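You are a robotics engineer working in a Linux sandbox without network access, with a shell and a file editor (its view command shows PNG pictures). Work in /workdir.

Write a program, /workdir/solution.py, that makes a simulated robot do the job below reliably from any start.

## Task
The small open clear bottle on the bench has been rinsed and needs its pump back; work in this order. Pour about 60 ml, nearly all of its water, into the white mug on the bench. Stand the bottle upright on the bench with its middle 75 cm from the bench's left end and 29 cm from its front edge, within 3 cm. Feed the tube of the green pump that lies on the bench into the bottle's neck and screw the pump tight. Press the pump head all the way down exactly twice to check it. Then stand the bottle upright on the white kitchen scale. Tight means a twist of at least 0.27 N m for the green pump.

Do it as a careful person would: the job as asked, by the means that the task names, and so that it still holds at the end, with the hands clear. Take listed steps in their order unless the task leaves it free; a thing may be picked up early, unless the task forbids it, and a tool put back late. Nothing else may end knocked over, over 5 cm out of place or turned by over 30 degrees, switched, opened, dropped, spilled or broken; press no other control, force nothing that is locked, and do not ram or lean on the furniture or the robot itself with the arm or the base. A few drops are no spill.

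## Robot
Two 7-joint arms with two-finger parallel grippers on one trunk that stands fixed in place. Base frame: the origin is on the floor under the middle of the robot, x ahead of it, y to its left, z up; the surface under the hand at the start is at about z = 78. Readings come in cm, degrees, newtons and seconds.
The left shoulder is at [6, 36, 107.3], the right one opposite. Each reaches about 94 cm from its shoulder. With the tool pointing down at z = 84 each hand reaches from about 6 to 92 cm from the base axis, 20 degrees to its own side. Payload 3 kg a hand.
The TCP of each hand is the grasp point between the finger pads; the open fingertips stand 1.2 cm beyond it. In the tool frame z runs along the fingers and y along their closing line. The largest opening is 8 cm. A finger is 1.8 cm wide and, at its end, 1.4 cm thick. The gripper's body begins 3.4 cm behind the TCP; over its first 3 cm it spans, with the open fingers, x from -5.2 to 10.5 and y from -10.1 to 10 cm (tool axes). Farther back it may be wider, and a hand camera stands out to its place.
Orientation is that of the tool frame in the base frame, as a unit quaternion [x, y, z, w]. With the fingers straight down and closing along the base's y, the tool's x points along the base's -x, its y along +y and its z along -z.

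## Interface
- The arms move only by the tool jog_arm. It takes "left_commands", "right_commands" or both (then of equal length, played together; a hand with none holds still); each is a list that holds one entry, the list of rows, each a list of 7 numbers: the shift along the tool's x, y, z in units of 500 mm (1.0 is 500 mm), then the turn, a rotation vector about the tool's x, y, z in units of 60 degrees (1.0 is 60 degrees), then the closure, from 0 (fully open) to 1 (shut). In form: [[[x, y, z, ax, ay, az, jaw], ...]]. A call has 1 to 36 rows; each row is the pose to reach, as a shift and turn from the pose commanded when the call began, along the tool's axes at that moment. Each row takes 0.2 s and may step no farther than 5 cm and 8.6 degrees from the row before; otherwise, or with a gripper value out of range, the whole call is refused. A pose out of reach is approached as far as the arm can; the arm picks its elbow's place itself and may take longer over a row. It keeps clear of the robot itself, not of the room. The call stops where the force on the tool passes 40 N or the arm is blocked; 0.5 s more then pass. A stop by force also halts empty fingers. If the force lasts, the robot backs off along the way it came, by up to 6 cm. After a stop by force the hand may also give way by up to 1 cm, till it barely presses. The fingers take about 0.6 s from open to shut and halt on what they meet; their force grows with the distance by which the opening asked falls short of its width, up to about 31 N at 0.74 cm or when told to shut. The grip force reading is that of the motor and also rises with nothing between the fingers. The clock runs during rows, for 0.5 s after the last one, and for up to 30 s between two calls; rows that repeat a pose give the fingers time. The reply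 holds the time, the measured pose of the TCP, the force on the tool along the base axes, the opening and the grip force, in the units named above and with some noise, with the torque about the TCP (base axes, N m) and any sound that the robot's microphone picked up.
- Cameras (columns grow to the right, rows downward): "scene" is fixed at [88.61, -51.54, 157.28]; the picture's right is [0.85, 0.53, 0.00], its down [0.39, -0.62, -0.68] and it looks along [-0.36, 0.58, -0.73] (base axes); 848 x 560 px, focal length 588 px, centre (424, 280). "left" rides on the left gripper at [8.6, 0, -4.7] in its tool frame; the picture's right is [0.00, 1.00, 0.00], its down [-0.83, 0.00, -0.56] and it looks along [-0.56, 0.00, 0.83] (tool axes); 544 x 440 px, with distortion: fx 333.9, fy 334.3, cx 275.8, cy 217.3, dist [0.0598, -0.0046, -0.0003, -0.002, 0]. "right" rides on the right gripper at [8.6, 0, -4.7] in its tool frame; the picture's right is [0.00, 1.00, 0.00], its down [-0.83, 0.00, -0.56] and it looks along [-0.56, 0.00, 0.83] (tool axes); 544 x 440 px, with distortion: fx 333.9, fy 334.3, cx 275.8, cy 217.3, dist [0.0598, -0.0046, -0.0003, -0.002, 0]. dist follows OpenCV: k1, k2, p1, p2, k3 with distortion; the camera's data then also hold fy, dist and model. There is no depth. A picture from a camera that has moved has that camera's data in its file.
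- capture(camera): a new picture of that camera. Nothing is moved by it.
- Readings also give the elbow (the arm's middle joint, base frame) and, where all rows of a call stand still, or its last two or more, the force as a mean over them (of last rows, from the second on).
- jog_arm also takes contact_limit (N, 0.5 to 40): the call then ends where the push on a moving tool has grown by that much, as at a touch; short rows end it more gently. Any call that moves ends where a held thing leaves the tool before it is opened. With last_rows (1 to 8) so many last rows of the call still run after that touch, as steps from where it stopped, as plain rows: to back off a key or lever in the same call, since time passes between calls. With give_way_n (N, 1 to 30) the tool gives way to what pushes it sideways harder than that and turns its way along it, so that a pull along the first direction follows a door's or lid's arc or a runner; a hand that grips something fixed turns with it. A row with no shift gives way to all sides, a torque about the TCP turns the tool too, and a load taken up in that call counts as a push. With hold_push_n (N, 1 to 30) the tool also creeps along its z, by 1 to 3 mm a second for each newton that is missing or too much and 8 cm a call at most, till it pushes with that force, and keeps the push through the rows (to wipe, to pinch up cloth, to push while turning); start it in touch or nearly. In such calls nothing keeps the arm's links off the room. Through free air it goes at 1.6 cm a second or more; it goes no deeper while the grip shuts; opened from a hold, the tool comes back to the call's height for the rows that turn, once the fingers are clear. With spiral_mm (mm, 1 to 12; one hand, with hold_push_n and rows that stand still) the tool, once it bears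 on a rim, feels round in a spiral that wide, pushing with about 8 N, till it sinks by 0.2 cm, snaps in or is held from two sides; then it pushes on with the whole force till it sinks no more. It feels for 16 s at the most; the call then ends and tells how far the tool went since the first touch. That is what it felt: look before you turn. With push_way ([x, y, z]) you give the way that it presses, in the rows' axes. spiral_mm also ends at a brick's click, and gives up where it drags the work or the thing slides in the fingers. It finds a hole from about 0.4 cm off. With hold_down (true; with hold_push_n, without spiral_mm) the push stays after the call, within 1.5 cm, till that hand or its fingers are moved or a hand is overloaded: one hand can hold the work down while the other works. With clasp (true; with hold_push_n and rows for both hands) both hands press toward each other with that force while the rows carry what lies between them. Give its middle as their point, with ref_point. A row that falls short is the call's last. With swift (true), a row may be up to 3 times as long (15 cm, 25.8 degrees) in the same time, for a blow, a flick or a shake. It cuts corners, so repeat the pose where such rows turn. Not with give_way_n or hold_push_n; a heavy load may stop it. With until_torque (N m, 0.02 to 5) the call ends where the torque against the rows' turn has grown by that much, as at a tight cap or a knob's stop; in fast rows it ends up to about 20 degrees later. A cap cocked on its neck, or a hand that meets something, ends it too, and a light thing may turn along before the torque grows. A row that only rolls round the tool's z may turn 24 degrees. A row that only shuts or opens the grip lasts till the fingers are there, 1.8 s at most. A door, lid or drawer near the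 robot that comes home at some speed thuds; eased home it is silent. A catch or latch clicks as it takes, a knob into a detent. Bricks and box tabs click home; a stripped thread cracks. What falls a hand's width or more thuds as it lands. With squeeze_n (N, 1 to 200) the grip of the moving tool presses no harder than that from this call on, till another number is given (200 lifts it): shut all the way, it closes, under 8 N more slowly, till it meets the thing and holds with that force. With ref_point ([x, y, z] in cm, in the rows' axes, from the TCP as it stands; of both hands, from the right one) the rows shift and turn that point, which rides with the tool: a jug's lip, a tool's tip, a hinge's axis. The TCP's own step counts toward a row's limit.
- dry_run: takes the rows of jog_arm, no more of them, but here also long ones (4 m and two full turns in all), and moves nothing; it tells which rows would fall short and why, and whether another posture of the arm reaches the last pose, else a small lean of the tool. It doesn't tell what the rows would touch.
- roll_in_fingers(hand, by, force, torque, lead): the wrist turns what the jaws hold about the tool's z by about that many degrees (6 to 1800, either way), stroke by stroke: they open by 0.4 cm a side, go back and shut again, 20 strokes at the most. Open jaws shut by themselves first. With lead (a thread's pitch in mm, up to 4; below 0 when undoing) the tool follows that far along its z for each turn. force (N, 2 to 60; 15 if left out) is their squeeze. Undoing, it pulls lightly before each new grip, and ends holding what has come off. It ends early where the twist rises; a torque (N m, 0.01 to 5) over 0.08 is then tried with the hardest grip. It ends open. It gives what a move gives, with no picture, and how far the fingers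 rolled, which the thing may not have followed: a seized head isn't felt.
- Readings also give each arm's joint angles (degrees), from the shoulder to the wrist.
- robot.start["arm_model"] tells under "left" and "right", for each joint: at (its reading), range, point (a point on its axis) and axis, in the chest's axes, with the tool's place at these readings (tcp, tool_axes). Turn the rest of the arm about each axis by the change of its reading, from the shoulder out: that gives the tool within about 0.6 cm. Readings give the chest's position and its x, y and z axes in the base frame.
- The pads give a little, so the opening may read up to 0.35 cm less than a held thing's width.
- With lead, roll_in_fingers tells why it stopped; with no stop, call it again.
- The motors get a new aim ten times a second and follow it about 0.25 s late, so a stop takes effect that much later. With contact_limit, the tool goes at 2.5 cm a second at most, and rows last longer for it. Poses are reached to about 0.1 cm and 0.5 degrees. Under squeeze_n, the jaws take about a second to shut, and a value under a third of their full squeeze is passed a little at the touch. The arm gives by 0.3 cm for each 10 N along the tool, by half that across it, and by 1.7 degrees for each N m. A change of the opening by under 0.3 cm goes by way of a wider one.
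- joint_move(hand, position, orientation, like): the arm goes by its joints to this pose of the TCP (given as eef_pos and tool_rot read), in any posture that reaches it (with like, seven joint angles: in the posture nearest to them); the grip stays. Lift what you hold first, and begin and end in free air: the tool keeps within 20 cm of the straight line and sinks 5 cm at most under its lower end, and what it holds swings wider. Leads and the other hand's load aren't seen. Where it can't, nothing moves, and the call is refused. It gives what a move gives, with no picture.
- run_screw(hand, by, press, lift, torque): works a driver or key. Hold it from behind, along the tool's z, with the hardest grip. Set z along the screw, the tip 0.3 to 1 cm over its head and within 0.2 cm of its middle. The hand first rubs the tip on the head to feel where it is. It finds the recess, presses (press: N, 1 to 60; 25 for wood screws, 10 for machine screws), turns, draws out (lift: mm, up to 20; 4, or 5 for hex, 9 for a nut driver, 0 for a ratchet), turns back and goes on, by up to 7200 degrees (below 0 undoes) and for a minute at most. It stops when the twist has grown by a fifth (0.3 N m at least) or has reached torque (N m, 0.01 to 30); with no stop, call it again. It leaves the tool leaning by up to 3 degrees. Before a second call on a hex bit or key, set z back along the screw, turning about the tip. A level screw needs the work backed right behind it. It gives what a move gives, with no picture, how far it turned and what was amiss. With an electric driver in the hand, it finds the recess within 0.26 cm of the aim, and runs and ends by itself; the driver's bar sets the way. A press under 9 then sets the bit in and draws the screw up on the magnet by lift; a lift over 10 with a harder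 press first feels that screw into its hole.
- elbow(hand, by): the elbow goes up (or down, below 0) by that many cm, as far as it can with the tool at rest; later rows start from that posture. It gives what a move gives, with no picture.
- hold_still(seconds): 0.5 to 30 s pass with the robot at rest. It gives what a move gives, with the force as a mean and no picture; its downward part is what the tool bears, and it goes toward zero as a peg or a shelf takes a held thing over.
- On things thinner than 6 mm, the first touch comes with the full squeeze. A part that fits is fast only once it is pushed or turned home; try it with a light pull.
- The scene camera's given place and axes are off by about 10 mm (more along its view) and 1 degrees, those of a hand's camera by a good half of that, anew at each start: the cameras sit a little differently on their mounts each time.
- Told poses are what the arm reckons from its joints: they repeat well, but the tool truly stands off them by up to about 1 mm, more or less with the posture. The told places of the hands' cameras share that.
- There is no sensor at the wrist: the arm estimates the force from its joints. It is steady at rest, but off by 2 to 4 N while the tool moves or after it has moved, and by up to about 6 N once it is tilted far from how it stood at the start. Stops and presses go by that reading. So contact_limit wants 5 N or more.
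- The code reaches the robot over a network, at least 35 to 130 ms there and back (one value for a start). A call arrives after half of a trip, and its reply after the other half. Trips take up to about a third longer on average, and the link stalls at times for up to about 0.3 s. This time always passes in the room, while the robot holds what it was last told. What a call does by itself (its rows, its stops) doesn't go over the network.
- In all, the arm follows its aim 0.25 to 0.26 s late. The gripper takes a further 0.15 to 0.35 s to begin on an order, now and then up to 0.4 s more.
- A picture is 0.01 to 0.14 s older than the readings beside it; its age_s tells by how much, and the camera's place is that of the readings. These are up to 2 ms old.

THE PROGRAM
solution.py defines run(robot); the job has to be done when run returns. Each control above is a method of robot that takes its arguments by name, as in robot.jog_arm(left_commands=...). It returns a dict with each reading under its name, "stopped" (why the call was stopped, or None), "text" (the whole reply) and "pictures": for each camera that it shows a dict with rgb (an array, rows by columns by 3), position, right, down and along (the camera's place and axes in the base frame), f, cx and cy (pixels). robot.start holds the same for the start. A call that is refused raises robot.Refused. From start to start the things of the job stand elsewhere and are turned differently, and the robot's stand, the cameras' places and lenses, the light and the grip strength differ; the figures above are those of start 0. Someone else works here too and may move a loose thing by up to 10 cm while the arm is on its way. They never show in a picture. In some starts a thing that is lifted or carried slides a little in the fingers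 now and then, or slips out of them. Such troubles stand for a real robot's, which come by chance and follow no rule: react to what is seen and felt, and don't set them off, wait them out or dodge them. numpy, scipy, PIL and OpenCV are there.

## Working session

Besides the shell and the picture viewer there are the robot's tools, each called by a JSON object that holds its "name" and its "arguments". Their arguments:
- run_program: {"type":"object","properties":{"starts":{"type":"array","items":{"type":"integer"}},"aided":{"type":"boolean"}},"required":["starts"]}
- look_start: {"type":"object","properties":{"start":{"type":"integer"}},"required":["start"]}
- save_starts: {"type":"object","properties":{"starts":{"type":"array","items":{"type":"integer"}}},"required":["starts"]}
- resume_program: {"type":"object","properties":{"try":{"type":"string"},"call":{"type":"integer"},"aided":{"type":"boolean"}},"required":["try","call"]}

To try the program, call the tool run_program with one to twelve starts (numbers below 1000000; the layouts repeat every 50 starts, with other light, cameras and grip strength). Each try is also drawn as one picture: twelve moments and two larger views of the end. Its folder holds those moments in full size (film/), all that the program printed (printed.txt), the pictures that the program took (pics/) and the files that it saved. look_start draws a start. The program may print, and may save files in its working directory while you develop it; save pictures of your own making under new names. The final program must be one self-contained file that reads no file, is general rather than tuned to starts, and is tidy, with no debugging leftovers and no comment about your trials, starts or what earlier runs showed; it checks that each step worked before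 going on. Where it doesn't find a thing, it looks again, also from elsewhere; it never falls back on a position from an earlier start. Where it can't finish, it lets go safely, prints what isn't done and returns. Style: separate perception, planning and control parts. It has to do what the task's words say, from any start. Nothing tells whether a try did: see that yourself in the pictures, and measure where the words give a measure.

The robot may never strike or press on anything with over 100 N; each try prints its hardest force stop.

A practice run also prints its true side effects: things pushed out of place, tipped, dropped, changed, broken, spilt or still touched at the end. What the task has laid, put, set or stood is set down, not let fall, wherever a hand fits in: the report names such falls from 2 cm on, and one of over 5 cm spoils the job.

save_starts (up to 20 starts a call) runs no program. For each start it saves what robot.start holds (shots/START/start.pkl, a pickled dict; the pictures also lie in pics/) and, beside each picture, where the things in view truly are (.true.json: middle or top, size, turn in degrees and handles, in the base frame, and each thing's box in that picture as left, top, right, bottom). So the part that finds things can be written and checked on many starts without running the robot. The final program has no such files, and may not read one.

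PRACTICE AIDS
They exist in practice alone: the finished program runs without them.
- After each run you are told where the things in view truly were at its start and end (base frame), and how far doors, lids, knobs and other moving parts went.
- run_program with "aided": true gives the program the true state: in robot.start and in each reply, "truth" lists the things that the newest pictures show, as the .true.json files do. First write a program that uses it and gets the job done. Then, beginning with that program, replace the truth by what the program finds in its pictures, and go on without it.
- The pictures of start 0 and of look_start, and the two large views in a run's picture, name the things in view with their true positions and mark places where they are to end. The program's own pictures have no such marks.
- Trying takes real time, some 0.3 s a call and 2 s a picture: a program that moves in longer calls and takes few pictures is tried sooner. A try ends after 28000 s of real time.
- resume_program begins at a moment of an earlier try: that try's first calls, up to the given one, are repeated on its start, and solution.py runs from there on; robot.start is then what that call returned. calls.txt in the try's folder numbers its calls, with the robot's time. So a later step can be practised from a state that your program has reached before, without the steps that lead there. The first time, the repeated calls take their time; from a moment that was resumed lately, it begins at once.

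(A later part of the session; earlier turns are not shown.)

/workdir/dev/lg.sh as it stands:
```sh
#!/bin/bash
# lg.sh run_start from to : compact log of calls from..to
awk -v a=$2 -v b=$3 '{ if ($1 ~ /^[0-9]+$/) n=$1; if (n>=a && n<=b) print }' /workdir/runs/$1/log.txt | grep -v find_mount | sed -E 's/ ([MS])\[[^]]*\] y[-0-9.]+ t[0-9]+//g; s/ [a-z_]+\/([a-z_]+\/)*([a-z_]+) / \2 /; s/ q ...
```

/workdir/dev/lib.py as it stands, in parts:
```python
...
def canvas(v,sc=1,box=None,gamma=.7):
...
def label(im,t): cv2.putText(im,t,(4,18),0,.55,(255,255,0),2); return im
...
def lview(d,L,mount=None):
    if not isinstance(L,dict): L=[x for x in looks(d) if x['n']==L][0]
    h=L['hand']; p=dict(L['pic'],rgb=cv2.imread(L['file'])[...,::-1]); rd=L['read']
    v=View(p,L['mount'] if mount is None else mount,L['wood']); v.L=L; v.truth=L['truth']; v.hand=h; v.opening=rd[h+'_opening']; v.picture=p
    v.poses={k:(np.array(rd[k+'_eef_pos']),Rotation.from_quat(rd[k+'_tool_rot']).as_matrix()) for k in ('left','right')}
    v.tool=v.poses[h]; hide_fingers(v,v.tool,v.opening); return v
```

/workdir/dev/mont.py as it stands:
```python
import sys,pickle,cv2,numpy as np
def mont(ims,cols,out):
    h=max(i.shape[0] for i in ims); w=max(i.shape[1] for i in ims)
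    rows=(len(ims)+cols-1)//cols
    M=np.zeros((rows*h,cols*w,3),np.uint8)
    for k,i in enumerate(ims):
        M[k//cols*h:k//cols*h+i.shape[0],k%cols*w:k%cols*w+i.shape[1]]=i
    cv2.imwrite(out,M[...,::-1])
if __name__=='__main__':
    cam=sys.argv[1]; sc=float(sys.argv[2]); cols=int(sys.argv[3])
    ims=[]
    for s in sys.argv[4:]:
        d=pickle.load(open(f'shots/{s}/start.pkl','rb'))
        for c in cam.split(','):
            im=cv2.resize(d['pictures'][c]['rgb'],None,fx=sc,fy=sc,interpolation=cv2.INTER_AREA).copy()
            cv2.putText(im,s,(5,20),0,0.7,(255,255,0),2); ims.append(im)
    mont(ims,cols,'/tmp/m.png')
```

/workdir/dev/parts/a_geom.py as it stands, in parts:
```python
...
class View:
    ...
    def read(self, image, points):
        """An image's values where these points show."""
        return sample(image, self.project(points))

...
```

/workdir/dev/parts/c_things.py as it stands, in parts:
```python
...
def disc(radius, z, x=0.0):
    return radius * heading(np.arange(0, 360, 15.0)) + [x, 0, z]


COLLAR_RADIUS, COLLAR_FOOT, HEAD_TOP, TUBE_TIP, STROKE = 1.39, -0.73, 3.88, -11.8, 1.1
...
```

```bash
cd /workdir && W=200 dev/lg.sh 012_start56 105 225 | grep -v "rest twist" | awk 'NR<=45 || NR>100'
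```

```text
105 t152.4 stroke R 5 [60.52 -0.3 91.68] y104 p13 F [2.0, 0.4, 0.0] op 2.77 23.8 ('Tz', 0.09, 0.41) 
106 t154.0 stroke R 5 [60.45 -0.24 91.67] y79 p14 F [2.0, 1.0, -0.9] op 2.77 23.7 ('Tz', -0.02, 0.25) 
107 t155.7 stroke R 5 [60.43 -0.21 91.7 ] y54 p13 F [1.8, -0.6, 3.3] op 2.77 24.3 ('Tz', -0.01, 0.35) 
108 t157.8 screw_tight R 1 {'sq': 200} [60.43 -0.24 91.71] y54 p13 F [-0.4, -0.5, -2.7] op 4.66 0.1 ('Tz', 0.04, 0.28) 
109 t160.6 screw_tight R 11 [60.67 -0.24 90.88] y129 p14 F [0.0, 1.0, -3.4] op 4.66 0.1 ('Tz', -0.08, 0.64) 
111 LOOK follow_mouth left B[60.6 -0.4 84.4] y-131.0 t0 P[60.7 -0.9 86.3] y52.0 t10 H[60.9 0.4 94.7] now-0.0
 find_collar [60.48 0.03 91.32] 0.64
112 t163.8 screw_tight R 1 {'sq': 30} [60.68 -0.25 90.96] y129 p14 F [-0.4, 0.2, -2.8] op 2.82 23.7 ('Tz', 0.03, 0.43) 
113 t165.4 stroke R 5 [60.48 -0.37 91.04] y104 p14 F [2.7, 1.4, -1.9] op 2.82 24.0 ('Tz', 0.03, 0.4) 
114 t167.0 stroke R 5 [60.25 -0.32 91.05] y79 p14 F [6.5, -0.1, 3.3] op 2.82 24.3 ('Tz', -0.17, 0.4) 
115 t168.7 stroke R 5 [59.93 -0.22 90.79] y54 p14 F [7.2, -3.6, -0.7] op 2.77 24.3 ('Tz', -0.17, 0.17) 
116 t170.7 screw_tight R 1 {'sq': 200} [60.03 -0.28 90.76] y54 p14 F [0.8, -0.3, -2.4] op 4.66 0.0 ('Tz', -0.03, 0.13) 
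117 t173.6 screw_tight R 11 [60.19 0.5 91.15] y130 p14 F [-0.3, 0.6, -2.9] op 4.66 0.0 ('Tz', 0.05, 0.43) 
119 LOOK follow_mouth left B[60.6 -0.4 84.5] y-131.0 t2 P[60.6 -0.4 85.7] y-22.0 t2 H[60.3 -0.6 94.2] now-0.0
 find_collar [60.32 -0.08 90.92] 0.79
120 t176.8 screw_tight R 1 {'sq': 30} [60.11 0.45 91.16] y130 p14 F [-2.0, -1.2, -2.0] op 2.75 24.2 ('Tz', -0.11, 0.52) 
121 t178.4 stroke R 5 [60.28 0.46 91.13] y105 p14 F [-0.3, 0.0, -2.2] op 2.75 23.8 ('Tz', -0.09, 0.39) 
122 t180.1 stroke R 5 [60.46 0.38 91.13] y80 p14 F [5.6, 1.0, -1.6] op 2.77 24.1 ('Tz', -0.34, 0.4) 
126 t185.6 screw_tight R 1 {'sq': 200} [60.53 0.38 91.11] y80 p14 F [0.7, 0.6, -1.6] op 4.66 0.0 ('Tz', -0.25, 0.48) 
130 t191.1 screw_tight R 8 [60.18 0.11 90.9 ] y130 p14 F [-0.5, -1.1, -1.5] op 4.66 0.0 ('Tz', -0.13, 0.42) 
132 LOOK follow_mouth left B[60.6 -0.4 84.4] y-131.0 t2 P[60.6 -0.3 85.6] y-73.0 t2 H[60. -0.4 94.1] now-0.0
 find_collar [60.42 -0.12 90.82] 0.81
133 t193.8 screw_tight R 1 {'sq': 30} [60.19 0.1 90.88] y129 p13 F [-0.4, -1.9, -1.6] op 2.77 24.2 ('Tz', -0.15, 0.4) 
134 t195.4 stroke R 5 [60.27 0.16 90.86] y105 p13 F [3.8, -0.4, -2.1] op 2.77 24.2 ('Tz', -0.15, 0.37) 
135 t197.2 stroke R 5 [60.27 0.11 90.84] y79 p13 F [9.4, 1.1, -2.1] op 2.79 23.7 ('Tz', -0.16, 0.52) 
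136 t198.9 stroke R 5 [60.38 0.15 90.81] y54 p14 F [9.4, -3.3, -1.9] op 2.79 23.3 ('Tz', -0.1, 0.19) 
137 t201.1 screw_tight R 1 {'sq': 200} [60.47 0.05 90.79] y54 p14 F [0.2, -0.4, -2.2] op 4.6 0.0 ('Tz', -0.07, 0.19) 
138 t203.9 screw_tight R 11 [60.08 0.36 90.77] y130 p13 F [0.0, -0.7, -0.6] op 4.6 0.1 ('Tz', -0.09, 0.48) 
140 LOOK follow_mouth left B[60.6 -0.4 84.4] y-131.0 t2 P[60.6 -0.4 85.5] y-148.0 t2 H[60. 0.2 94. ] now-0.0
 find_collar [60.41 -0.14 90.77] 0.83
141 t206.6 screw_tight R 1 {'sq': 30} [60.05 0.37 90.77] y130 p13 F [-1.8, -1.4, -0.3] op 2.77 23.8 ('Tz', -0.1, 0.42) 
142 t208.2 stroke R 5 [60.19 0.47 90.75] y105 p13 F [3.5, 1.3, -1.2] op 2.77 23.9 ('Tz', -0.08, 0.51) 
143 t209.8 stroke R 5 [60.44 0.44 90.73] y80 p12 F [4.5, 0.6, 0.2] op 2.77 23.9 ('Tz', -0.11, 0.27) 
144 t211.4 stroke R 5 [60.62 0.37 90.7 ] y54 p13 F [10.0, -2.1, -1.2] op 2.77 24.0 ('Tz', -0.01, 0.39) 
145 t214.0 screw_tight R 1 {'sq': 200} [60.84 0.34 90.71] y54 p13 F [0.2, 0.2, -3.0] op 4.69 0.1 ('Tz', 0.02, 0.22) 
146 t216.8 screw_tight R 11 [59.91 0.23 90.69] y130 p14 F [0.4, 0.2, -2.7] op 4.69 0.0 ('Tz', -0.13, 0.54) 
148 LOOK follow_mouth left B[60.6 -0.4 84.4] y-131.0 t1 P[60.6 -0.3 85.5] y136.0 t1 H[60.7 0.3 94. ] now-0.0
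 find_collar [60.45 -0.19 90.67] 0.74
149 t219.9 screw_tight R 1 {'sq': 30} [59.95 0.25 90.69] y129 p14 F [1.8, 1.9, -2.0] op 2.77 24.0 ('Tz', -0.06, 0.65) 
150 t221.6 stroke R 5 [60.12 0.35 90.66] y105 p14 F [4.1, 1.8, -1.5] op 2.77 23.8 ('Tz', -0.01, 0.45) 
151 t223.2 stroke R 5 [60.35 0.43 90.63] y79 p13 F [9.1, 0.9, -2.6] op 2.77 23.5 ('Tz', -0.05, 0.62) 
152 t224.8 stroke R 5 [60.56 0.42 90.65] y55 p14 F [10.1, -2.3, -2.6] op 2.77 23.5 ('Tz', -0.09, 0.43) 
153 t227.3 screw_tight R 1 {'sq': 200} [60.87 0.43 90.64] y55 p14 F [-0.1, 0.5, -2.2] op 4.69 0.1 ('Tz', -0.1, 0.27) 
154 t230.3 screw_tight R 11 [59.79 0.16 90.54] y130 p14 F [-0.1, -0.1, -1.0] op 4.69 0.0 ('Tz', 0.08, 0.45) 
156 LOOK follow_mouth left B[60.6 -0.4 84.4] y-131.0 t2 P[60.6 -0.3 85.4] y62.0 t2 H[60.9 -0.2 93.9] now-0.0
```

```bash
cd /workdir && ls runs/012_start73 | head; sed -n 112,122p runs/012_start73/calls.txt | cut -c1-400; ls runs/008_start0; head -c 3000 runs/008_start0/printed.txt
```

```text
calls.txt
film
film.png
log.txt
looks.pk
pics
printed.txt
solution.py
112 154.6 s capture
113 156.5 s jog_arm
114 158.0 s jog_arm
115 159.6 s jog_arm
116 161.1 s jog_arm
117 163.6 s jog_arm
118 165.9 s jog_arm
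119 166.9 s hold_still
120 167.0 s capture
121 168.8 s jog_arm
122 170.4 s jog_arm
calls.txt
film
film.png
m0.pkl
m1.pkl
m2.pkl
m3.pkl
m4.pkl
m5.pkl
m6.pkl
m7.pkl
m8.pkl
mounts.pk
n0.pkl
n1.pkl
n2.pkl
n3.pkl
pics
printed.txt
solution.py
held [0.31, 0.11, 0.44] [-0.57, 0.43, -0.33]
held [0.35, 0.13, 0.39] [-0.61, 0.43, -0.26]
held [0.33, 0.1, 0.39] [-0.63, 0.41, -0.24]
grip right 4.76 0.1 [0.1, 0.0, -2.5] [0.33, 0.24, -0.17]
free [0.44, 0.26, -0.22] [-0.49, 0.49, 0.32]
free [0.41, 0.31, -0.26] [-0.53, 0.46, 0.34]
free [0.35, 0.28, -0.22] [-0.52, 0.47, 0.29]
move right t=185.4 at [ 61.55 -10.8   91.43] err [-0.29  0.11  0.02] 1.7 q [0.7, 31.5, 7.2, 113.7, 81.4, 74.4, 36.2] F [-0.9, 1.8, -3.2]
move right t=187.6 at [ 61.18  -7.94 102.94] err [ 0.08 -0.04 -0.06] 0.5 q [15.3, 10.6, 4.4, 116.7, 50.1, 50.1, 77.1] F [0.9, 0.1, -3.0]
move right t=189.6 at [61.07 -4.87 98.05] err [-0.03  0.03  0.05] 0.3 q [31.4, 19.7, -2.1, 105.7, 0.9, 54.7, 118.5] F [1.4, -0.1, 0.3]
  TRUE green pump {'centre': [61.3, -5.0, 85.1], 'yaw': -54.0, 'tilt': 0, 'foot_top_z': [78.7, 91.6]}
  TRUE green pump head {'centre': [61.0, -5.5, 93.6], 'handles': [[61.3, -5.1, 94.3]], 'axis': [0.0, 0.01, -1.0], 'now': -0.0}
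move right t=190.5 at [61.09 -4.83 95.96] err [-0.01  0.07 -0.04] 0.2 q [31.4, 21.3, -2.1, 106.7, 1.0, 52.0, 118.9] F [0.6, 0.3, 0.2]
0 [61.09, -4.83, 95.75] [0.2, 0.3, 0.6] [-3.3, 3.7, 0.4] -0.0 []
1 [61.08, -4.82, 95.55] [0.1, 2.0, 0.5] [-2.6, 3.8, -0.2] -0.0 []
2 [61.1, -4.8, 95.5] [0.4, 2.0, 2.7] [-3.0, 3.5, -0.8] -0.0 []
3 [61.07, -4.82, 95.48] [1.5, 2.0, 5.2] [-3.3, 3.3, 0.6] -0.0 []
4 [61.08, -4.84, 95.35] [1.5, 1.0, 6.4] [-3.3, 3.2, 0.4] 0.13 []
5 [61.12, -4.81, 95.2] [0.0, 0.9, 7.6] [-2.7, 1.8, 1.4] 0.27 []
6 [61.09, -4.81, 95.11] [0.6, 1.0, 7.7] [-2.9, 3.0, 0.5] 0.34 []
7 [61.1, -4.8, 94.99] [1.4, 0.3, 9.4] [-2.9, 3.4, 0.2] 0.46 []
8 [61.12, -4.8, 94.84] [0.2, 0.3, 11.1] [-2.6, 4.1, 0.3] 0.62 []
9 [61.14, -4.79, 94.7] [-0.2, -0.1, 12.8] [-2.1, 5.0, 0.3] 0.76 ['heard: click']
10 [61.16, -4.78, 94.58] [-0.8, -0.4, 13.5] [-1.4, 4.5, 0.9] 0.87 []
11 [61.16, -4.76, 94.45] [-2.0, -0.8, 16.4] [-2.1, 4.1, 1.0] 1.0 []
12 [61.16, -4.76, 94.35] [-2.7, -1.2, 17.7] [-1.3, 4.6, 0.7] 1.1 []
13 [61.15, -4.77, 94.34] [-2.1, -0.6, 21.2] [-1.8, 3.3, 1.7] 1.1 []
move right t=207.8 at [61.1  -5.01 95.77] err [ 0.   -0.11 -1.23] 0.6 q [31.4, 21.3, -2.2, 107.0, 1.1, 51.8, 118.7] F [0.8, 0.9, -1.6]
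  TRUE green pump {'centre': [61.2, -5.0, 85.2], 'yaw': -54.0, 'tilt': 0, 'foot_top_z': [78.7, 91.6]}
  TRUE green pump head {'centre': [61.0, -5.5, 93.7], 'handles': [[61.3, -5.1, 94.3]], 'axis': [0.0, 0.01, -1.0], 'now': -0.0}
move right t=210.5 at [61.18 -4.87 94.32] err [0.08 0.03 1.32] 0.6 q [31.6, 22.5, -2.3, 107.6, 0.9, 49.4, 119.0] F [-5.2, -4.5, 21.9]
['heard: click'] 1.1
move right t=211.7 at [ 61.01  -4.95 100.72] err [-0.09 -0.05 -1.28] 0.6 q [31.6, 17.7, -2.3, 104.5, 0.9, 57.8, 118.9] F [2.7, 0.2, -1.7]
move right t=214.8 at [ 53.22 -26.8  113.01] err [0.12 0.1  0.01] 0.0 q [21.6, -13.9, -9.8, 124.9, -2.4, 68.8, 103.0] F [-1.0, 0.0, -0.5]
move left t=216.0 at [61.06 -4.5  91.16] err [ 0.02 -0.01 -0.03] 0.1 q [5.4, 34.8, 24.3, 119.1, 140.6, 59.0, 6.5] F [-3.8, 4.3, -0.7]
move left t=218.4 at [74.52 18.28 90.0
```

```bash
cd /workdir && W=200 dev/lg.sh 012_start56 24 104 | grep -v "rest twist" | cut -c1-170 | sed -E 's/ H\[.*//' ; echo ......; W=200 dev/lg.sh 012_start56 170 222 | grep -v "rest twist" | sed -E 's/ H\[.*//'
```

```text
24 t33.3 lift_bottle R 8 [52.09 12.46 96. ] y-12 p8 F [-1.5, -1.5, -1.7] op 4.77 24.6 
26 LOOK follow_mouth right B[52.4 12.4 95.8] y-113.0 t0 P[ 59.5 -15. 79.4] y-90.0 t90
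 find_mouth [ 52.45 12.52 102.17 -1. ] 0.43
27 dry pour every row is in reach
28 t38.4 pour R 10 [ 68.99 -10.93 98.99] y-9 p23 F [-0.8, -1.1, -1.4] op 4.75 23.5 
30 LOOK pour right B[ 69.3 -11.1 98.7] y-110.0 t25 P[ 59.5 -15. 79.4] y-90.0 t90
 find_mouth [ 71.3 -9.17 104.34 -0. ] 0.33
 find_mug [79.7 -5.1] 0.87
31 t43.5 pour R 9 [ 75.49 -10.61 94.72] y12 p42 F [-1.2, -0.3, -0.8] op 4.75 23.6 
33 LOOK pour right B[ 75.8 -10.8 94.5] y-90.0 t50 P[ 59.5 -15. 79.4] y-90.0 t90
 find_mouth [78.5 -6.67 98.56 2. ] 0.32
 find_mug [79.7 -5.25] 0.82
34 t47.9 pour R 7 [ 76.66 -12.08 93.76] y43 p66 F [-1.3, -0.2, -0.9] op 4.75 23.7 
35 t55.0 pour R 32 [ 79.62 -11.44 94.42] y133 p145 F [-2.4, -1.2, -0.4] op 4.66 21.4 
36 rest pour TL [-0.09, 0.0, 0.07] TR [0.38, -0.2, 0.17] FL [0.1, 0.7, -0.4] FR [-2.4, -1.0, 0.0]
37 t62.4 pour R 21 [ 69.31 -10.95 98.88] y-9 p23 F [-1.1, -0.8, -0.7] op 4.66 21.1 
39 LOOK follow_mouth right B[ 69.9 -11.1 98.7] y-116.0 t25 P[ 59.5 -15. 79.4] y-90.0 t90
 find_mouth [ 71.88 -9.19 104.31 -0. ] 0.31
40 dry hover every row is in reach
41 t67.5 hover R 9 [59.74 -0.19 86.69] y-25 p8 F [-3.3, -1.3, 1.9] op 4.66 20.9 
43 LOOK follow_mouth right B[60.4 -0.5 86.6] y-131.0 t1 P[ 59.5 -15. 79.4] y-90.0 t90
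 find_mouth [60.37 -0.4 92.99 1.5 ] 0.36
44 t72.8 set_down R 13 {'cl': 6} [60. -0.16 84.48] y-25 p8 F [-1.2, -0.8, 1.6] op 4.66 21.5 STOP row 11 (right hand): the force on the tool changed by as much as was aske
46 LOOK follow_mouth right B[60.6 -0.4 84.4] y-131.0 t1 P[ 59.5 -15. 79.4] y-90.0 t90
 find_mouth [60.57 -0.3 90.8 -0.5 ] 0.38
47 t76.8 release_bottle R 1 {'sq': 200} [60. -0.16 84.48] y-25 p8 F [-1.1, -1.2, 2.0] op 7.96 0.0 
48 t80.0 release_bottle R 13 [58.3 3.58 99.27] y-60 p56 F [-1.1, -0.4, 0.6] op 7.96 0.1 
50 LOOK release_bottle right B[60.7 -0.4 84.4] y-131.0 t0 P[ 59.5 -15. 79.4] y-90.0 t90
 find_bottle [60.63 -0.56 45. ] 0.76
51 t85.8 look_down_on R 17 [ 53.58 -12.18 102.83] y-159 p72 F [0.1, -0.7, -0.1] op 7.96 0.1 
52 t87.0 look_down_on R 3 [ 52.78 -15.37 102.5 ] y-179 p74 F [-0.2, 0.6, -0.2] op 7.96 0.0 
54 LOOK look_down_on right B[60.7 -0.4 84.4] y-131.0 t0 P[ 59.5 -15. 79.4] y-90.0 t90
 find_pump [ 54.08 -14.83 180.93 108.32] 0.88
55 t90.0 take_pump R 5 [ 51.06 -14.91 92.66] y-179 p104 F [0.8, -0.2, -1.8] op 7.96 0.0 
57 LOOK take_pump right B[60.7 -0.4 84.4] y-131.0 t0 P[ 59.5 -15. 79.4] y-90.0 t90
 find_pump [ 54.15 -14.97 179.91 115.24] 0.90
58 t92.5 take_pump R 3 [ 54.14 -14.89 83.69] y180 p104 F [-0.3, -0.6, 0.7] op 5.57 0.1 
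60 LOOK take_pump right B[60.7 -0.4 84.4] y-131.0 t0 P[ 59.5 -15. 79.4] y-90.0 t90
61 t96.3 take_pump R 9 {'cl': 8} [ 54.17 -14.99 79.65] y180 p104 F [-0.3, -1.3, 1.0] op 5.57 0.1 
62 t98.1 take_pump R 1 {'sq': 200} [ 54.16 -15. 79.65] y180 p104 F [-0.4, -1.1, 0.7] op 2.77 23.6 
63 t99.5 take_pump R 4 [ 54.16 -15.01 83.67] y180 p104 F [-0.8, 0.5, -2.0] op 2.77 24.0 
65 LOOK see_pump right B[60.7 -0.4 84.4] y-131.0 t0 P[ 59.4 -15. 83.5] y-90.0 t90
 find_held_pump [ -0.01 0. 0.05 -11.56 0. 2.45] 0.97
66 t105.7 take_pump R 21 [ 57.63 -23.55 103.97] y90 p51 F [0.9, -0.7, -2.6] op 2.77 24.4 
67 t107.6 take_pump R 6 [ 57.63 -23.41 103.96] y70 p14 F [0.0, 0.5, -2.1] op 2.77 23.9 
68 t111.0 look_down_on L 13 [61.06 3.88 99.28] y-95 p56 F [-0.6, 1.2, -2.5] op 8.01 0.0 
70 LOOK look_down_on left B[60.7 -0.4 84.4] y-131.0 t0 P[ 57.6 -23.4 98.7] y70.0 t3
 find_bottle [60.69 -0.64 50. ] 0.84
71 dry take_bottle every row is in reach
72 t115.4 take_bottle L 10 [56.09 7.46 85.78] y-60 p-0 F [1.1, 1.1, -4.7] op 8.01 0.0 
74 LOOK take_bottle left B[60.7 -0.4 84.4] y-131.0 t0 P[ 57.6 -23.4 98.7] y70.0 t3
 fit_bottle [60.91 -0.64 45. ] 0.60
75 t118.9 take_bottle L 6 [60.76 -0.36 84.21] y-60 p-0 F [0.5, 1.6, -4.8] op 8.01 0.2 
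77 LOOK take_bottle left B[60.7 -0.4 84.4] y-131.0 t0 P[ 57.6 -23.4 98.7] y70.0 t3
 find_mouth [60.65 -0.39 90.83 0. ] 0.50
78 t121.4 take_bottle L 1 [60.46 -0.13 84.16] y-60 p-0 F [1.0, 1.2, -4.4] op 8.01 0.0 
79 t123.2 take_bottle L 1 {'sq': 200} [60.47 -0.13 84.16] y-60 p0 F [1.1, 1.1, -4.5] op 4.62 23.2 
81 LOOK follow_mouth left B[60.6 -0.5 84.4] y-131.0 t0 P[ 57.6 -23.4 98.7] y70.0 t3
 find_mouth [60.6 -0.39 90.82 0. ] 0.50
83 LOOK feed_tube left B[60.6 -0.5 84.4] y-131.0 t0 P[ 57.6 -23.4 98.7] y70.0 t3
 find_mouth [60.58 -0.4 90.82 0. ] 0.51
85 LOOK see_pump right B[60.6 -0.5 84.4] y-131.0 t0 P[ 57.6 -23.4 98.7] y70.0 t3
 find_held_pump [ 0.09 0. 0.11 -11.54 0. 2.13] 0.96
86 t130.3 feed_tube R 9 [ 60.68 -0.52 104.56] y129 p10 F [-0.9, -0.1, -1.4] op 2.77 23.6 
88 LOOK see_pump right B[60.6 -0.4 84.4] y-131.0 t0 P[60.6 -0.3 99.2] y129.0 t0
 find_held_pump [ -0.04 0. 0.14 -11.71 0. 1.92] 0.95
89 t132.9 aim_tube R 3 {'cl': 6} [ 60.62 -0.47 103.26] y129 p9 F [-0.9, -0.2, -0.7] op 2.77 23.7 
91 LOOK aim_tube left B[60.6 -0.5 84.4] y-131.0 t0 P[60.4 -0.2 97.9] y129.0 t1
 find_tube [60.03 0.29 91.41] 0.73
92 t135.3 aim_tube R 2 {'cl': 6} [ 60.74 -0.59 103.25] y129 p12 F [0.0, 0.4, -2.0] op 2.77 23.5 
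94 LOOK aim_tube left B[60.6 -0.4 84.4] y-131.0 t0 P[60.8 -0.6 97.9] y129.0 t3
 find_tube [60.58 -0.37 91.39] 0.72
95 t140.6 feed_tube R 17 {'cl': 6} [60.63 -0.41 95.15] y129 p13 F [-0.2, -1.3, -1.2] op 2.77 24.4 
96 t143.6 feed_tube R 12 {'cl': 6} [60.71 -0.5 92.17] y129 p14 F [0.8, -0.1, -0.5] op 2.77 24.2 
98 LOOK seat_collar left B[60.6 -0.5 84.4] y-131.0 t0 P[60.8 -0.6 86.8] y129.0 t4
 find_collar [60.71 -0.7 91.66] 0.70
99 t145.9 seat_collar R 1 [60.62 -0.26 92.06] y129 p14 F [0.0, -1.6, -1.3] op 2.77 24.2 
100 t147.9 seat_collar R 14 {'cl': 6} [60.55 -0.24 91.7 ] y129 p13 F [-0.1, -1.2, -0.8] op 2.77 24.2 STOP row 7 (right hand): the force on the tool changed by as much as 
102 LOOK seat_collar left B[60.6 -0.4 84.4] y-131.0 t0 P[60.7 -0.4 86.3] y129.0 t4
 find_collar [60.58 -0.43 91.16] 0.70
104 LOOK follow_mouth left B[60.6 -0.4 84.4] y-131.0 t0 P[60.7 -0.4 86.3] y129.0 t4
 find_collar [60.6 -0.43 91.15] 0.70
......
170 t257.6 screw_tight R 11 [59.42 0.41 90.38] y129 p13 F [0.4, -0.4, -1.9] op 4.64 0.1 ('Tz', -0.02, 0.48) 
172 LOOK follow_mouth left B[60.6 -0.3 84.5] y-130.0 t4 P[60.5 -0.3 85.3] y-83.0 t4
 find_collar [60.2 0.09 90.53] 0.79
173 t260.7 screw_tight R 1 {'sq': 30} [59.47 0.52 90.37] y129 p13 F [2.9, 2.3, -1.6] op 2.68 24.0 ('Tz', 0.0, 0.47) 
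174 t262.4 stroke R 5 [59.76 0.75 90.37] y105 p13 F [7.5, 2.5, -2.6] op 2.68 23.9 ('Tz', -0.04, 0.66) 
175 t264.0 stroke R 5 [59.95 0.85 90.41] y79 p14 F [11.3, 0.8, -0.9] op 2.68 24.1 ('Tz', -0.12, 0.49) 
176 t265.6 stroke R 5 [60.24 0.99 90.44] y55 p13 F [12.7, -3.0, 0.5] op 2.64 24.2 ('Tz', -0.23, 0.41) 
180 t271.6 screw_tight R 1 {'sq': 200} [60.59 0.85 90.48] y55 p13 F [0.9, -0.9, -2.8] op 4.64 0.1 ('Tz', -0.05, 0.46) 
184 t278.0 screw_tight R 11 [59.41 0.47 90.18] y129 p14 F [0.2, 1.4, -0.4] op 4.64 0.1 ('Tz', -0.06, 0.57) 
186 LOOK follow_mouth left B[60.6 -0.3 84.5] y-130.0 t6 P[60.5 -0.3 85.3] y-153.0 t6
 find_collar [60.06 0.23 90.46] 0.73
187 t281.1 screw_tight R 1 {'sq': 30} [59.47 0.51 90.16] y129 p14 F [4.2, 1.3, -1.5] op 2.75 23.8 ('Tz', -0.05, 0.61) 
188 t282.9 stroke R 5 [59.62 0.63 90.18] y104 p13 F [8.0, 3.8, -3.3] op 2.77 23.0 ('Tz', -0.21, 0.65) 
189 t284.5 stroke R 5 [59.83 0.99 90.24] y79 p14 F [10.5, 2.9, -2.1] op 2.53 23.9 ('Tz', 0.0, 0.44) 
190 t286.1 stroke R 5 [59.93 1.2 90.21] y54 p13 F [12.6, 7.5, 0.9] op 1.45 23.6 ('Tz', 0.05, 0.21) 
191 t288.9 screw_tight R 1 {'sq': 200} [60.39 1.5 90.29] y55 p13 F [0.6, 0.3, -2.8] op 4.69 0.0 ('Tz', -0.05, 0.33) 
192 t291.7 screw_tight R 11 [59.1 -0.18 89.99] y129 p14 F [0.5, 0.2, -2.5] op 4.71 0.6 ('Tz', 0.02, 0.5) 
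194 LOOK follow_mouth left B[60.5 -0.2 84.6] y-127.0 t9 P[60.4 -0.2 85.3] y177.0 t9
 find_collar [59.77 0.53 90.51] 0.63
195 t294.5 screw_tight R 1 {'sq': 30} [59.36 -0.07 90.07] y129 p14 F [6.8, 6.8, -1.7] op 2.79 24.0 ('Tz', 0.04, 0.51) 
196 t296.1 stroke R 5 [59.2 0.07 90.06] y104 p14 F [13.3, 3.6, -2.9] op 2.84 24.5 ('Tz', -0.46, 0.85) 
200 t301.6 screw_tight R 1 {'sq': 200} [59.41 0.15 90.07] y105 p14 F [0.8, -0.6, -1.9] op 4.64 0.1 ('Tz', -0.14, 0.4) 
204 t306.4 screw_tight R 4 [59.24 0.52 90.34] y128 p14 F [-0.9, 0.3, -2.3] op 4.64 0.1 ('Tz', 0.02, 0.39) 
206 LOOK follow_mouth left B[60.6 -0.4 84.6] y-131.0 t10 P[60.5 -0.3 85.3] y164.0 t10
 find_collar [59.88 0.43 90.38] 0.66
207 t309.2 screw_tight R 1 {'sq': 30} [59.38 0.6 90.39] y128 p14 F [3.2, 2.9, -2.9] op 2.82 23.8 ('Tz', -0.05, 0.48) 
208 t310.9 stroke R 5 [59.4 0.89 90.41] y103 p14 F [5.5, 5.7, -3.3] op 2.6 24.0 ('Tz', -0.09, 0.49) 
209 t312.5 stroke R 5 [59.6 1.1 90.44] y78 p14 F [11.5, 7.7, -2.3] op 1.3 23.8 ('Tz', 0.31, 0.3) 
210 t314.1 stroke R 5 [59.82 1.08 90.42] y55 p14 F [17.3, 6.4, -2.5] op 0.88 24.1 ('Tz', -0.57, 1.21) 
214 t320.2 screw_tight R 1 {'sq': 200} [60.23 1.44 90.54] y55 p13 F [0.5, -1.2, -2.5] op 4.64 0.0 ('Tz', -0.07, 0.4) 
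218 t325.8 screw_tight R 8 [58.89 -0.14 90.11] y107 p14 F [4.1, 2.8, 1.7] op 4.73 1.4 ('Tz', -0.11, 0.67) 
220 LOOK follow_mouth left B[60.6 -0.7 84.7] y-140.0 t14 P[60.5 -0.6 85.4] y148.0 t14
 find_collar [59.5 0.49 90.57] 0.62
222 LOOK follow_mouth left B[60.6 -0.7 84.7] y-140.0 t14 P[60.5 -0.6 85.4] y149.0 t14
 find_collar [59.49 0.5 90.57] 0.62
```

```bash
cd /workdir && f(){ W=200 dev/lg.sh $1 $2 $3 | sed -E 's/ H\[.*//; s/STOP row ([0-9]+).*/STOP \1/; s/ op [0-9.]+ [0-9.]+//; s/ LOOK [a-z_]+ / /' | grep -vE "dry|take_|let_go|_let"; }; f 012_start55 82 178; echo; f 012_start68 84 200 | head -120
```

```text
83 left B[70.7 -1. 84.4] y-3.0 t0 P[ 67.7 -23.7 98.8] y71.0 t0
 find_mouth [70.68 -1.08 90.8 0. ] 0.40
85 right B[70.7 -1. 84.4] y-3.0 t0 P[ 67.7 -23.7 98.8] y71.0 t0
 find_held_pump [ 0.27 0. 0.11 -11.16 0. 3.01] 0.97
86 t123.6 feed_tube R 8 [ 70.71 -1.24 104.44] y115 p14 F [-0.2, -2.1, -1.4] 
88 right B[70.7 -1. 84.4] y-3.0 t0 P[70.6 -1. 99.3] y116.0 t0
 find_held_pump [ 0.29 0. 0.12 -11.14 0. 3.03] 0.96
89 t126.1 aim_tube R 3 {'cl': 6} [ 70.71 -1.24 102.95] y114 p14 F [0.2, -1.1, -0.1] 
91 left B[70.7 -1. 84.4] y-3.0 t0 P[70.6 -1.1 97.8] y116.0 t0
 find_tube [70.51 -1.08 91.42] 0.54
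92 t131.2 feed_tube R 17 {'cl': 6} [70.78 -1.19 94.75] y114 p14 F [0.4, -0.6, -0.3] 
93 t134.2 feed_tube R 12 {'cl': 6} [70.8 -1.27 91.86] y114 p15 F [-0.1, -0.9, -0.9] 
95 left B[70.7 -1. 84.4] y-3.0 t0 P[70.7 -1.1 86.7] y116.0 t1
 find_collar [70.88 -1.28 91.76] 0.60
96 t136.2 seat_collar R 1 [70.64 -1.14 91.77] y114 p15 F [0.5, -1.1, -2.3] 
97 t137.9 seat_collar R 14 {'cl': 6} [70.65 -1.08 91.47] y114 p15 F [0.3, -1.7, -0.5] STOP 6
99 left B[70.7 -1. 84.4] y-3.0 t0 P[70.6 -0.9 86.3] y116.0 t1
 find_collar [70.7 -1.07 91.38] 0.59
100 t140.0 seat_collar R 1 [70.53 -1.06 91.83] y114 p15 F [1.4, -1.5, -2.9] 
102 left B[70.7 -1. 84.4] y-3.0 t0 P[70.5 -0.9 86.7] y116.0 t1
 find_collar [70.59 -1.05 91.78] 0.60
103 t142.1 seat_collar R 1 [70.57 -1.06 91.7 ] y114 p14 F [1.1, -1.1, -2.3] 
104 t143.7 seat_collar R 14 {'cl': 6} [70.58 -1.04 91.5 ] y114 p14 F [0.7, -1.3, -0.4] STOP 6
106 left B[70.7 -1. 84.4] y-3.0 t0 P[70.5 -0.9 86.3] y116.0 t0
 find_collar [70.62 -1.05 91.41] 0.60
107 t145.8 seat_collar R 1 [70.65 -1.18 91.76] y114 p15 F [1.7, -1.1, -2.2] 
109 left B[70.7 -1. 84.4] y-3.0 t0 P[70.6 -1. 86.6] y115.0 t1
 find_collar [70.69 -1.18 91.73] 0.60
110 t147.9 seat_collar R 1 [70.6 -1.09 91.79] y114 p15 F [1.5, -1.4, -2.4] 
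111 t149.6 seat_collar R 14 {'cl': 6} [70.69 -1.03 91.5 ] y114 p14 F [1.0, -1.5, -0.6] STOP 6
113 left B[70.7 -1. 84.4] y-3.0 t0 P[70.6 -0.8 86.3] y116.0 t0
 find_collar [70.75 -1.04 91.39] 0.59
114 t151.7 seat_collar R 1 [70.68 -1.17 91.84] y114 p15 F [1.1, -0.5, -2.5] 
115 t153.7 feed_tube R 7 [ 70.62 -1.14 104.93] y114 p15 F [0.3, -1.1, -2.1] 
117 left B[70.7 -1. 84.4] y-3.0 t0 P[70.5 -1. 99.8] y116.0 t1
 find_mouth [70.67 -1.08 90.8 0. ] 0.38
119 right B[70.7 -1. 84.4] y-3.0 t0 P[70.5 -1. 99.8] y116.0 t1
 find_held_pump [ 0.26 0. 0.12 -11.21 0. 2.9 ] 0.96
120 t157.1 feed_tube R 1 [ 70.77 -1.31 104.39] y114 p14 F [0.6, -1.0, -0.6] 
122 right B[70.7 -1. 84.4] y-3.0 t0 P[70.6 -1.1 99.2] y116.0 t0
 find_held_pump [ 0.26 0. 0.13 -11.22 0. 2.89] 0.96
123 t159.5 aim_tube R 3 {'cl': 6} [ 70.78 -1.26 103.01] y114 p13 F [0.6, -1.1, -0.4] 
125 left B[70.7 -1. 84.4] y-3.0 t0 P[70.6 -1. 97.9] y116.0 t0
 find_tube [70.54 -0.99 91.45] 0.50
126 t164.6 feed_tube R 17 {'cl': 6} [70.68 -1.22 94.77] y114 p14 F [0.4, -1.7, -0.8] 
127 t167.6 feed_tube R 12 {'cl': 6} [70.78 -1.23 91.9 ] y114 p14 F [0.4, -1.4, -0.5] 
129 left B[70.7 -1. 84.4] y-3.0 t0 P[70.7 -1. 86.7] y116.0 t1
 find_collar [70.85 -1.23 91.84] 0.61
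130 t169.6 seat_collar R 1 [70.6 -1.06 91.78] y114 p14 F [0.6, -1.9, -1.0] 
131 t171.3 seat_collar R 14 {'cl': 6} [70.6 -1.08 91.47] y115 p14 F [-0.2, -1.9, 0.1] STOP 6
133 left B[70.7 -1. 84.4] y-3.0 t0 P[70.5 -0.9 86.3] y116.0 t1
 find_collar [70.65 -1.04 91.4 ] 0.59
134 t173.3 seat_collar R 1 [70.61 -1.08 91.9 ] y114 p14 F [0.2, -1.7, -2.0] 
136 left B[70.7 -1. 84.4] y-3.0 t0 P[70.5 -0.9 86.7] y116.0 t1
 find_collar [70.66 -1.06 91.82] 0.60
137 t175.4 seat_collar R 1 [70.62 -1.06 91.77] y114 p14 F [0.1, -1.8, -1.3] 
138 t177.1 seat_collar R 14 {'cl': 6} [70.64 -1.05 91.49] y115 p14 F [-0.3, -1.8, -0.1] STOP 6
140 left B[70.7 -1. 84.4] y-3.0 t0 P[70.6 -0.9 86.3] y116.0 t1
 find_collar [70.68 -1.06 91.39] 0.58
141 t179.2 seat_collar R 1 [70.61 -1.23 91.87] y114 p14 F [-0.4, -1.7, -2.8] 
143 left B[70.7 -1. 84.4] y-3.0 t0 P[70.5 -1. 86.7] y115.0 t0
 find_collar [70.62 -1.22 91.82] 0.61
144 t181.2 seat_collar R 1 [70.65 -1.1 91.72] y114 p15 F [-0.9, -2.2, -1.8] 
145 t182.9 seat_collar R 13 {'cl': 6} [70.68 -1.09 91.49] y114 p14 F [-0.9, -1.9, -0.6] STOP 6
147 left B[70.7 -1. 84.4] y-3.0 t0 P[70.6 -0.9 86.3] y116.0 t1
 find_collar [70.72 -1.08 91.39] 0.59
148 t185.0 seat_collar R 1 [70.66 -1.05 91.87] y115 p14 F [-0.1, -1.9, -3.0] 
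149 t186.9 feed_tube R 7 [ 70.74 -1.09 105.02] y114 p14 F [0.9, -1.6, -1.7] 
151 left B[70.7 -1. 84.4] y-3.0 t0 P[70.7 -0.9 99.8] y116.0 t1
 find_mouth [70.66 -1.06 90.81 0. ] 0.39
153 right B[70.7 -1. 84.4] y-3.0 t0 P[70.7 -0.9 99.8] y116.0 t1
 find_held_pump [ 0.28 0. 0.1 -11.17 0. 2.94] 0.96
154 t190.3 feed_tube R 1 [ 70.74 -1.19 104.32] y114 p14 F [0.7, -1.3, -1.6] 
156 right B[70.7 -1. 84.4] y-3.0 t0 P[70.6 -1. 99.2] y116.0 t0
 find_held_pump [ 0.27 0. 0.15 -11.17 0. 3.04] 0.96
157 t192.8 aim_tube R 3 {'cl': 6} [ 70.76 -1.27 103.02] y114 p14 F [0.7, -1.3, -0.9] 
159 left B[70.7 -1. 84.4] y-3.0 t0 P[70.6 -1.1 97.9] y116.0 t0
 find_tube [70.6 -1.14 91.45] 0.50
160 t198.0 feed_tube R 17 {'cl': 6} [70.67 -1.27 94.78] y114 p14 F [0.6, -1.1, -0.4] 
161 t201.0 feed_tube R 12 {'cl': 6} [70.71 -1.22 91.85] y114 p14 F [0.5, -0.9, -0.3] 
163 left B[70.7 -1. 84.4] y-3.0 t0 P[70.6 -1. 86.7] y116.0 t0
 find_collar [70.77 -1.24 91.81] 0.61
164 t203.0 seat_collar R 1 [70.62 -1.06 91.77] y114 p14 F [0.5, -1.6, -0.9] 
165 t204.8 seat_collar R 14 {'cl': 6} [70.66 -1.07 91.48] y115 p14 F [0.1, -1.0, 0.5] STOP 6
167 left B[70.7 -1. 84.4] y-3.0 t0 P[70.6 -0.9 86.3] y116.0 t0
 find_collar [70.68 -1.05 91.41] 0.59
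168 t206.8 seat_collar R 1 [70.6 -1. 91.87] y114 p14 F [0.9, -1.1, -1.7] 
170 left B[70.7 -1. 84.4] y-3.0 t0 P[70.5 -0.8 86.7] y115.0 t0
 find_collar [70.66 -1. 91.8 ] 0.60
171 t208.9 seat_collar R 1 [70.59 -1.07 91.79] y114 p13 F [1.4, -0.7, -0.9] 
172 t210.6 seat_collar R 14 {'cl': 6} [70.59 -1.06 91.5 ] y114 p13 F [0.5, -1.1, 0.4] STOP 6
174 left B[70.7 -1. 84.4] y-3.0 t0 P[70.5 -0.8 86.3] y116.0 t0
 find_collar [70.63 -1.04 91.44] 0.60
175 t212.6 seat_collar R 1 [70.59 -1.07 91.84] y114 p14 F [0.8, -0.8, -1.8] 
177 left B[70.7 -1. 84.4] y-3.0 t0 P[70.5 -0.9 86.7] y116.0 t0
 find_collar [70.62 -1.06 91.78] 0.59
178 t214.7 seat_collar R 1 [70.57 -1.08 91.85] y114 p14 F [0.6, -0.7, -1.4] 

84 right B[61.3 -0.7 84.4] y-98.0 t0 P[ 58. -22.9 98.8] y68.0 t0
 find_held_pump [ 0.16 0. 0.29 -11.19 0. 3.52] 0.93
85 t124.9 feed_tube R 9 [ 61.51 -0.96 104.45] y129 p16 F [1.2, -0.4, -0.9] 
87 right B[61.2 -0.7 84.4] y-98.0 t0 P[61.5 -0.9 99.3] y127.0 t2
 find_held_pump [ 0.17 0. 0.28 -11.14 0. 3.65] 0.96
88 t127.2 aim_tube R 3 {'cl': 6} [ 61.48 -1.02 103.06] y128 p17 F [1.5, -1.7, -1.7] 
90 left B[61.2 -0.7 84.4] y-98.0 t0 P[61.6 -1.1 97.9] y127.0 t3
 find_tube [61.04 -0.07 91.35] 0.38
91 t129.4 aim_tube R 2 {'cl': 6} [ 61.54 -0.94 103.09] y128 p20 F [1.7, -0.1, -1.3] 
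93 left B[61.2 -0.7 84.4] y-98.0 t0 P[61.7 -1.3 98. ] y127.0 t6
 find_tube [61.21 -0.25 91.33] 0.35
94 t131.3 aim_tube R 1 {'cl': 6} [ 61.47 -1.09 103.11] y128 p22 F [0.4, 0.8, -1.5] 
96 left B[61.2 -0.7 84.4] y-98.0 t0 P[61.7 -1.6 98. ] y127.0 t8
 find_tube [61.68 -1.63 91.32] 0.48
97 t133.4 aim_tube R 2 {'cl': 6} [ 61.58 -0.92 103.05] y128 p18 F [0.8, -1.5, -1.2] 
99 left B[61.2 -0.7 84.4] y-98.0 t0 P[61.6 -1.1 97.9] y127.0 t4
 find_tube [61.42 -0.87 91.23] 0.40
100 t138.5 feed_tube R 17 {'cl': 6} [61.46 -0.96 94.9 ] y129 p17 F [0.7, -0.7, -0.4] 
101 t141.5 feed_tube R 12 {'cl': 6} [61.51 -0.97 91.9 ] y128 p17 F [1.0, -0.9, -0.7] 
103 left B[61.2 -0.7 84.4] y-98.0 t0 P[61.5 -1.1 86.8] y127.0 t3
 find_collar [61.48 -1.12 91.76] 0.60
104 t143.6 seat_collar R 1 [61.37 -0.6 91.89] y128 p18 F [2.0, -2.6, -1.2] 
105 t145.5 seat_collar R 14 {'cl': 6} [61.39 -0.57 91.47] y128 p17 F [-0.9, -1.7, 0.1] STOP 7
107 left B[61.2 -0.7 84.4] y-98.0 t0 P[61.4 -0.7 86.3] y127.0 t3
 find_collar [61.33 -0.69 91.33] 0.62
108 t147.6 seat_collar R 1 [61.26 -0.66 91.94] y129 p17 F [1.5, -1.6, -2.3] 
110 left B[61.2 -0.7 84.4] y-98.0 t0 P[61.3 -0.8 86.8] y127.0 t3
 find_collar [61.24 -0.82 91.78] 0.59
111 t149.7 seat_collar R 1 [61.35 -0.51 91.86] y128 p17 F [-0.1, -0.1, -0.9] 
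112 t151.5 seat_collar R 14 {'cl': 6} [61.35 -0.51 91.46] y128 p17 F [0.9, -1.3, -0.1] STOP 6
114 left B[61.2 -0.7 84.4] y-98.0 t0 P[61.4 -0.7 86.3] y127.0 t3
 find_collar [61.32 -0.63 91.33] 0.61
115 t153.6 seat_collar R 1 [61.33 -0.65 91.93] y129 p17 F [1.6, -1.1, -2.7] 
117 left B[61.2 -0.7 84.4] y-98.0 t0 P[61.4 -0.8 86.8] y127.0 t3
 find_collar [61.29 -0.77 91.8 ] 0.58
118 t155.7 seat_collar R 1 [61.34 -0.65 91.83] y128 p17 F [1.5, -0.2, -1.6] 
119 t157.6 seat_collar R 14 {'cl': 6} [61.38 -0.58 91.49] y128 p17 F [1.6, -0.4, -0.2] STOP 7
121 left B[61.2 -0.7 84.4] y-98.0 t0 P[61.4 -0.7 86.3] y127.0 t3
 find_collar [61.34 -0.67 91.32] 0.61
122 t159.7 seat_collar R 1 [61.29 -0.62 91.87] y128 p17 F [1.8, 0.0, -2.6] 
123 t161.6 feed_tube R 7 [ 61.33 -0.64 105.04] y128 p17 F [0.2, 0.1, -3.0] 
125 left B[61.2 -0.7 84.4] y-98.0 t0 P[61.4 -0.8 99.9] y127.0 t3
 find_mouth [61.26 -0.74 90.82 0. ] 0.50
127 right B[61.2 -0.7 84.4] y-98.0 t0 P[61.4 -0.8 99.9] y127.0 t3
 find_held_pump [ 0.17 0. 0.28 -11.14 0. 3.66] 0.96
128 t165.2 feed_tube R 1 [ 61.47 -0.94 104.6 ] y128 p16 F [1.0, -1.2, -1.6] 
130 right B[61.2 -0.7 84.4] y-98.0 t0 P[61.5 -1. 99.5] y127.0 t2
 find_held_pump [ 0.19 0. 0.28 -11.12 0. 3.67] 0.96
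131 t167.6 aim_tube R 3 {'cl': 6} [ 61.47 -0.96 103.11] y129 p17 F [1.1, -0.9, -1.0] 
133 left B[61.2 -0.7 84.4] y-98.0 t0 P[61.6 -1. 98. ] y127.0 t3
 find_tube [60.88 0.27 91.44] 0.32
134 t169.7 aim_tube R 2 {'cl': 6} [ 61.47 -1.06 103.1 ] y128 p22 F [1.6, -1.7, -1.6] 
136 left B[61.2 -0.7 84.4] y-98.0 t0 P[61.7 -1.5 98. ] y127.0 t8
 find_tube [62.54 -1.76 91.35] 0.38
137 t172.0 aim_tube R 3 {'cl': 6} [ 61.47 -0.99 103.13] y129 p14 F [0.2, -0.8, -2.5] 
139 left B[61.2 -0.7 84.4] y-98.0 t0 P[61.2 -1. 98. ] y127.0 t3
 find_tube [60.8 -0.78 91.27] 0.42
140 t174.0 aim_tube R 1 {'cl': 6} [ 61.47 -1.01 103.1 ] y129 p16 F [0.4, -0.7, -1.9] 
142 left B[61.2 -0.7 84.4] y-98.0 t0 P[61.4 -1. 98. ] y127.0 t2
 find_tube [61.15 -0.6 91.25] 0.51
143 t179.1 feed_tube R 17 {'cl': 6} [61.42 -1. 94.92] y129 p16 F [1.5, -0.3, -1.8] 
144 t182.1 feed_tube R 12 {'cl': 6} [61.42 -0.92 92.04] y128 p17 F [0.9, 0.1, -1.2] 
146 left B[61.2 -0.7 84.4] y-98.0 t0 P[61.5 -1. 86.9] y126.0 t3
 find_collar [61.39 -1.11 91.93] 0.62
147 t184.1 seat_collar R 1 [61.32 -0.59 91.91] y129 p17 F [1.8, -1.5, -2.9] 
148 t186.0 seat_collar R 14 {'cl': 6} [61.35 -0.6 91.47] y129 p17 F [0.8, -0.2, 0.7] STOP 7
150 left B[61.2 -0.7 84.4] y-98.0 t0 P[61.3 -0.7 86.3] y127.0 t3
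 find_collar [61.21 -0.73 91.29] 0.60
151 t188.1 seat_collar R 1 [61.32 -0.6 91.99] y129 p17 F [0.8, -3.6, -0.4] 
153 left B[61.2 -0.7 84.4] y-98.0 t0 P[61.3 -0.7 86.9] y127.0 t3
 find_collar [61.26 -0.74 91.89] 0.59
154 t190.1 seat_collar R 1 [61.3 -0.59 91.89] y129 p17 F [-0.5, 0.3, -1.3] 
155 t192.1 seat_collar R 14 {'cl': 6} [61.3 -0.61 91.44] y129 p17 F [0.9, -1.5, -0.1] STOP 7
157 left B[61.2 -0.7 84.4] y-98.0 t0 P[61.3 -0.7 86.3] y127.0 t3
 find_collar [61.27 -0.73 91.3 ] 0.61
158 t194.2 seat_collar R 1 [61.3 -0.6 91.93] y128 p17 F [2.2, -0.8, -2.4] 
160 left B[61.2 -0.7 84.4] y-98.0 t0 P[61.3 -0.7 86.8] y126.0 t3
 find_collar [61.28 -0.7 91.86] 0.59
161 t196.2 seat_collar R 1 [61.31 -0.6 91.94] y129 p17 F [0.8, -0.1, -2.0] 
162 t198.2 seat_collar R 14 {'cl': 6} [61.3 -0.57 91.46] y129 p17 F [2.7, -2.1, -0.6] STOP 7
164 left B[61.2 -0.7 84.4] y-98.0 t0 P[61.3 -0.7 86.3] y127.0 t3
 find_collar [61.27 -0.73 91.3 ] 0.60
165 t200.2 seat_collar R 1 [61.28 -0.67 91.96] y129 p17 F [1.3, -0.7, -2.8] 
166 t202.2 feed_tube R 7 [ 61.32 -0.69 104.96] y128 p17 F [1.3, -0.8, -1.6] 
168 left B[61.2 -0.7 84.4] y-98.0 t0 P[61.3 -0.8 99.9] y127.0 t3
 find_mouth [61.26 -0.74 90.82 0. ] 0.50
170 right B[61.2 -0.7 84.4] y-98.0 t0 P[61.3 -0.8 99.9] y127.0 t3
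 find_held_pump [ 0.17 0. 0.27 -11.14 0. 3.63] 0.96
171 t205.7 feed_tube R 1 [ 61.43 -0.99 104.57] y128 p17 F [1.5, -0.6, -2.3] 
173 right B[61.2 -0.7 84.4] y-98.0 t0 P[61.5 -1. 99.4] y127.0 t3
 find_held_pump [ 0.17 0. 0.31 -11.13 0. 3.7 ] 0.96
174 t208.1 aim_tube R 3 {'cl': 6} [ 61.45 -0.97 103.2 ] y129 p17 F [1.3, -0.1, -1.2] 
176 left B[61.2 -0.7 84.4] y-98.0 t0 P[61.5 -1. 98.1] y127.0 t3
 find_tube [61.27 -1.34 91.49] 0.27
!!!!! TROUBLE Missed('the tube is not to be seen over the bottle') 
189 t242.7 look_down_on R 7 [ 53.2 -14.91 102.37] y-180 p74 F [0.8, -1.4, -0.1] 
191 right B[61.2 -0.7 84.4] y-98.0 t0 P[ 59.5 -14.7 79.4] y-90.0 t90
 find_pump [ 54.26 -14.65 180.81 109.75] 0.89
194 right B[61.2 -0.7 84.4] y-98.0 t0 P[ 59.5 -14.7 79.4] y-90.0 t90
 find_pump [ 54.22 -14.72 180.58 113.58] 0.90
197 right B[61.2 -0.7 84.4] y-98.0 t0 P[ 59.5 -14.7 79.4] y-90.0 t90
```

```bash
cd /workdir && cat > /tmp/b.py <<'EOF'
exec(open('/workdir/dev/lib.py').read())
ims=[]
for d,n in (('012_start55',99),('012_start68',107),('012_start56',102),('012_start73',98)):
    v=lview('runs/'+d,n); f=v.L['found'][0]; c=f[2][0]
    im,draw=canvas(v,1.6,(100,0,450,300),gamma=.6)
    draw(c+disc(COLLAR_RADIUS,COLLAR_FOOT)); draw(c+disc(COLLAR_RADIUS,0.62),(255,255,0))
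    print(d,v.origin,v.L['mount'],c)
    ims.append(label(im,d))
cv2.imwrite('/tmp/v.png',np.vstack([np.hstack(ims[:2]),np.hstack(ims[2:])])[...,::-1])
EOF
python /tmp/b.py
```

```text
012_start55 [67.5   1.97 92.3 ] [-0.14  0.19  0.75  0.07] [70.7  -1.07 91.38]
012_start68 [58.96  4.   93.36] [-0.35 -0.26 -0.82 -0.1 ] [61.33 -0.69 91.33]
012_start56 [57.49  4.91 93.55] [ 0.18 -0.08 -1.43  0.07] [60.58 -0.43 91.16]
012_start73 [69.26  9.95 93.29] [-0.2  -0.4  -0.19 -0.4 ] [71.56  5.58 90.72]
```

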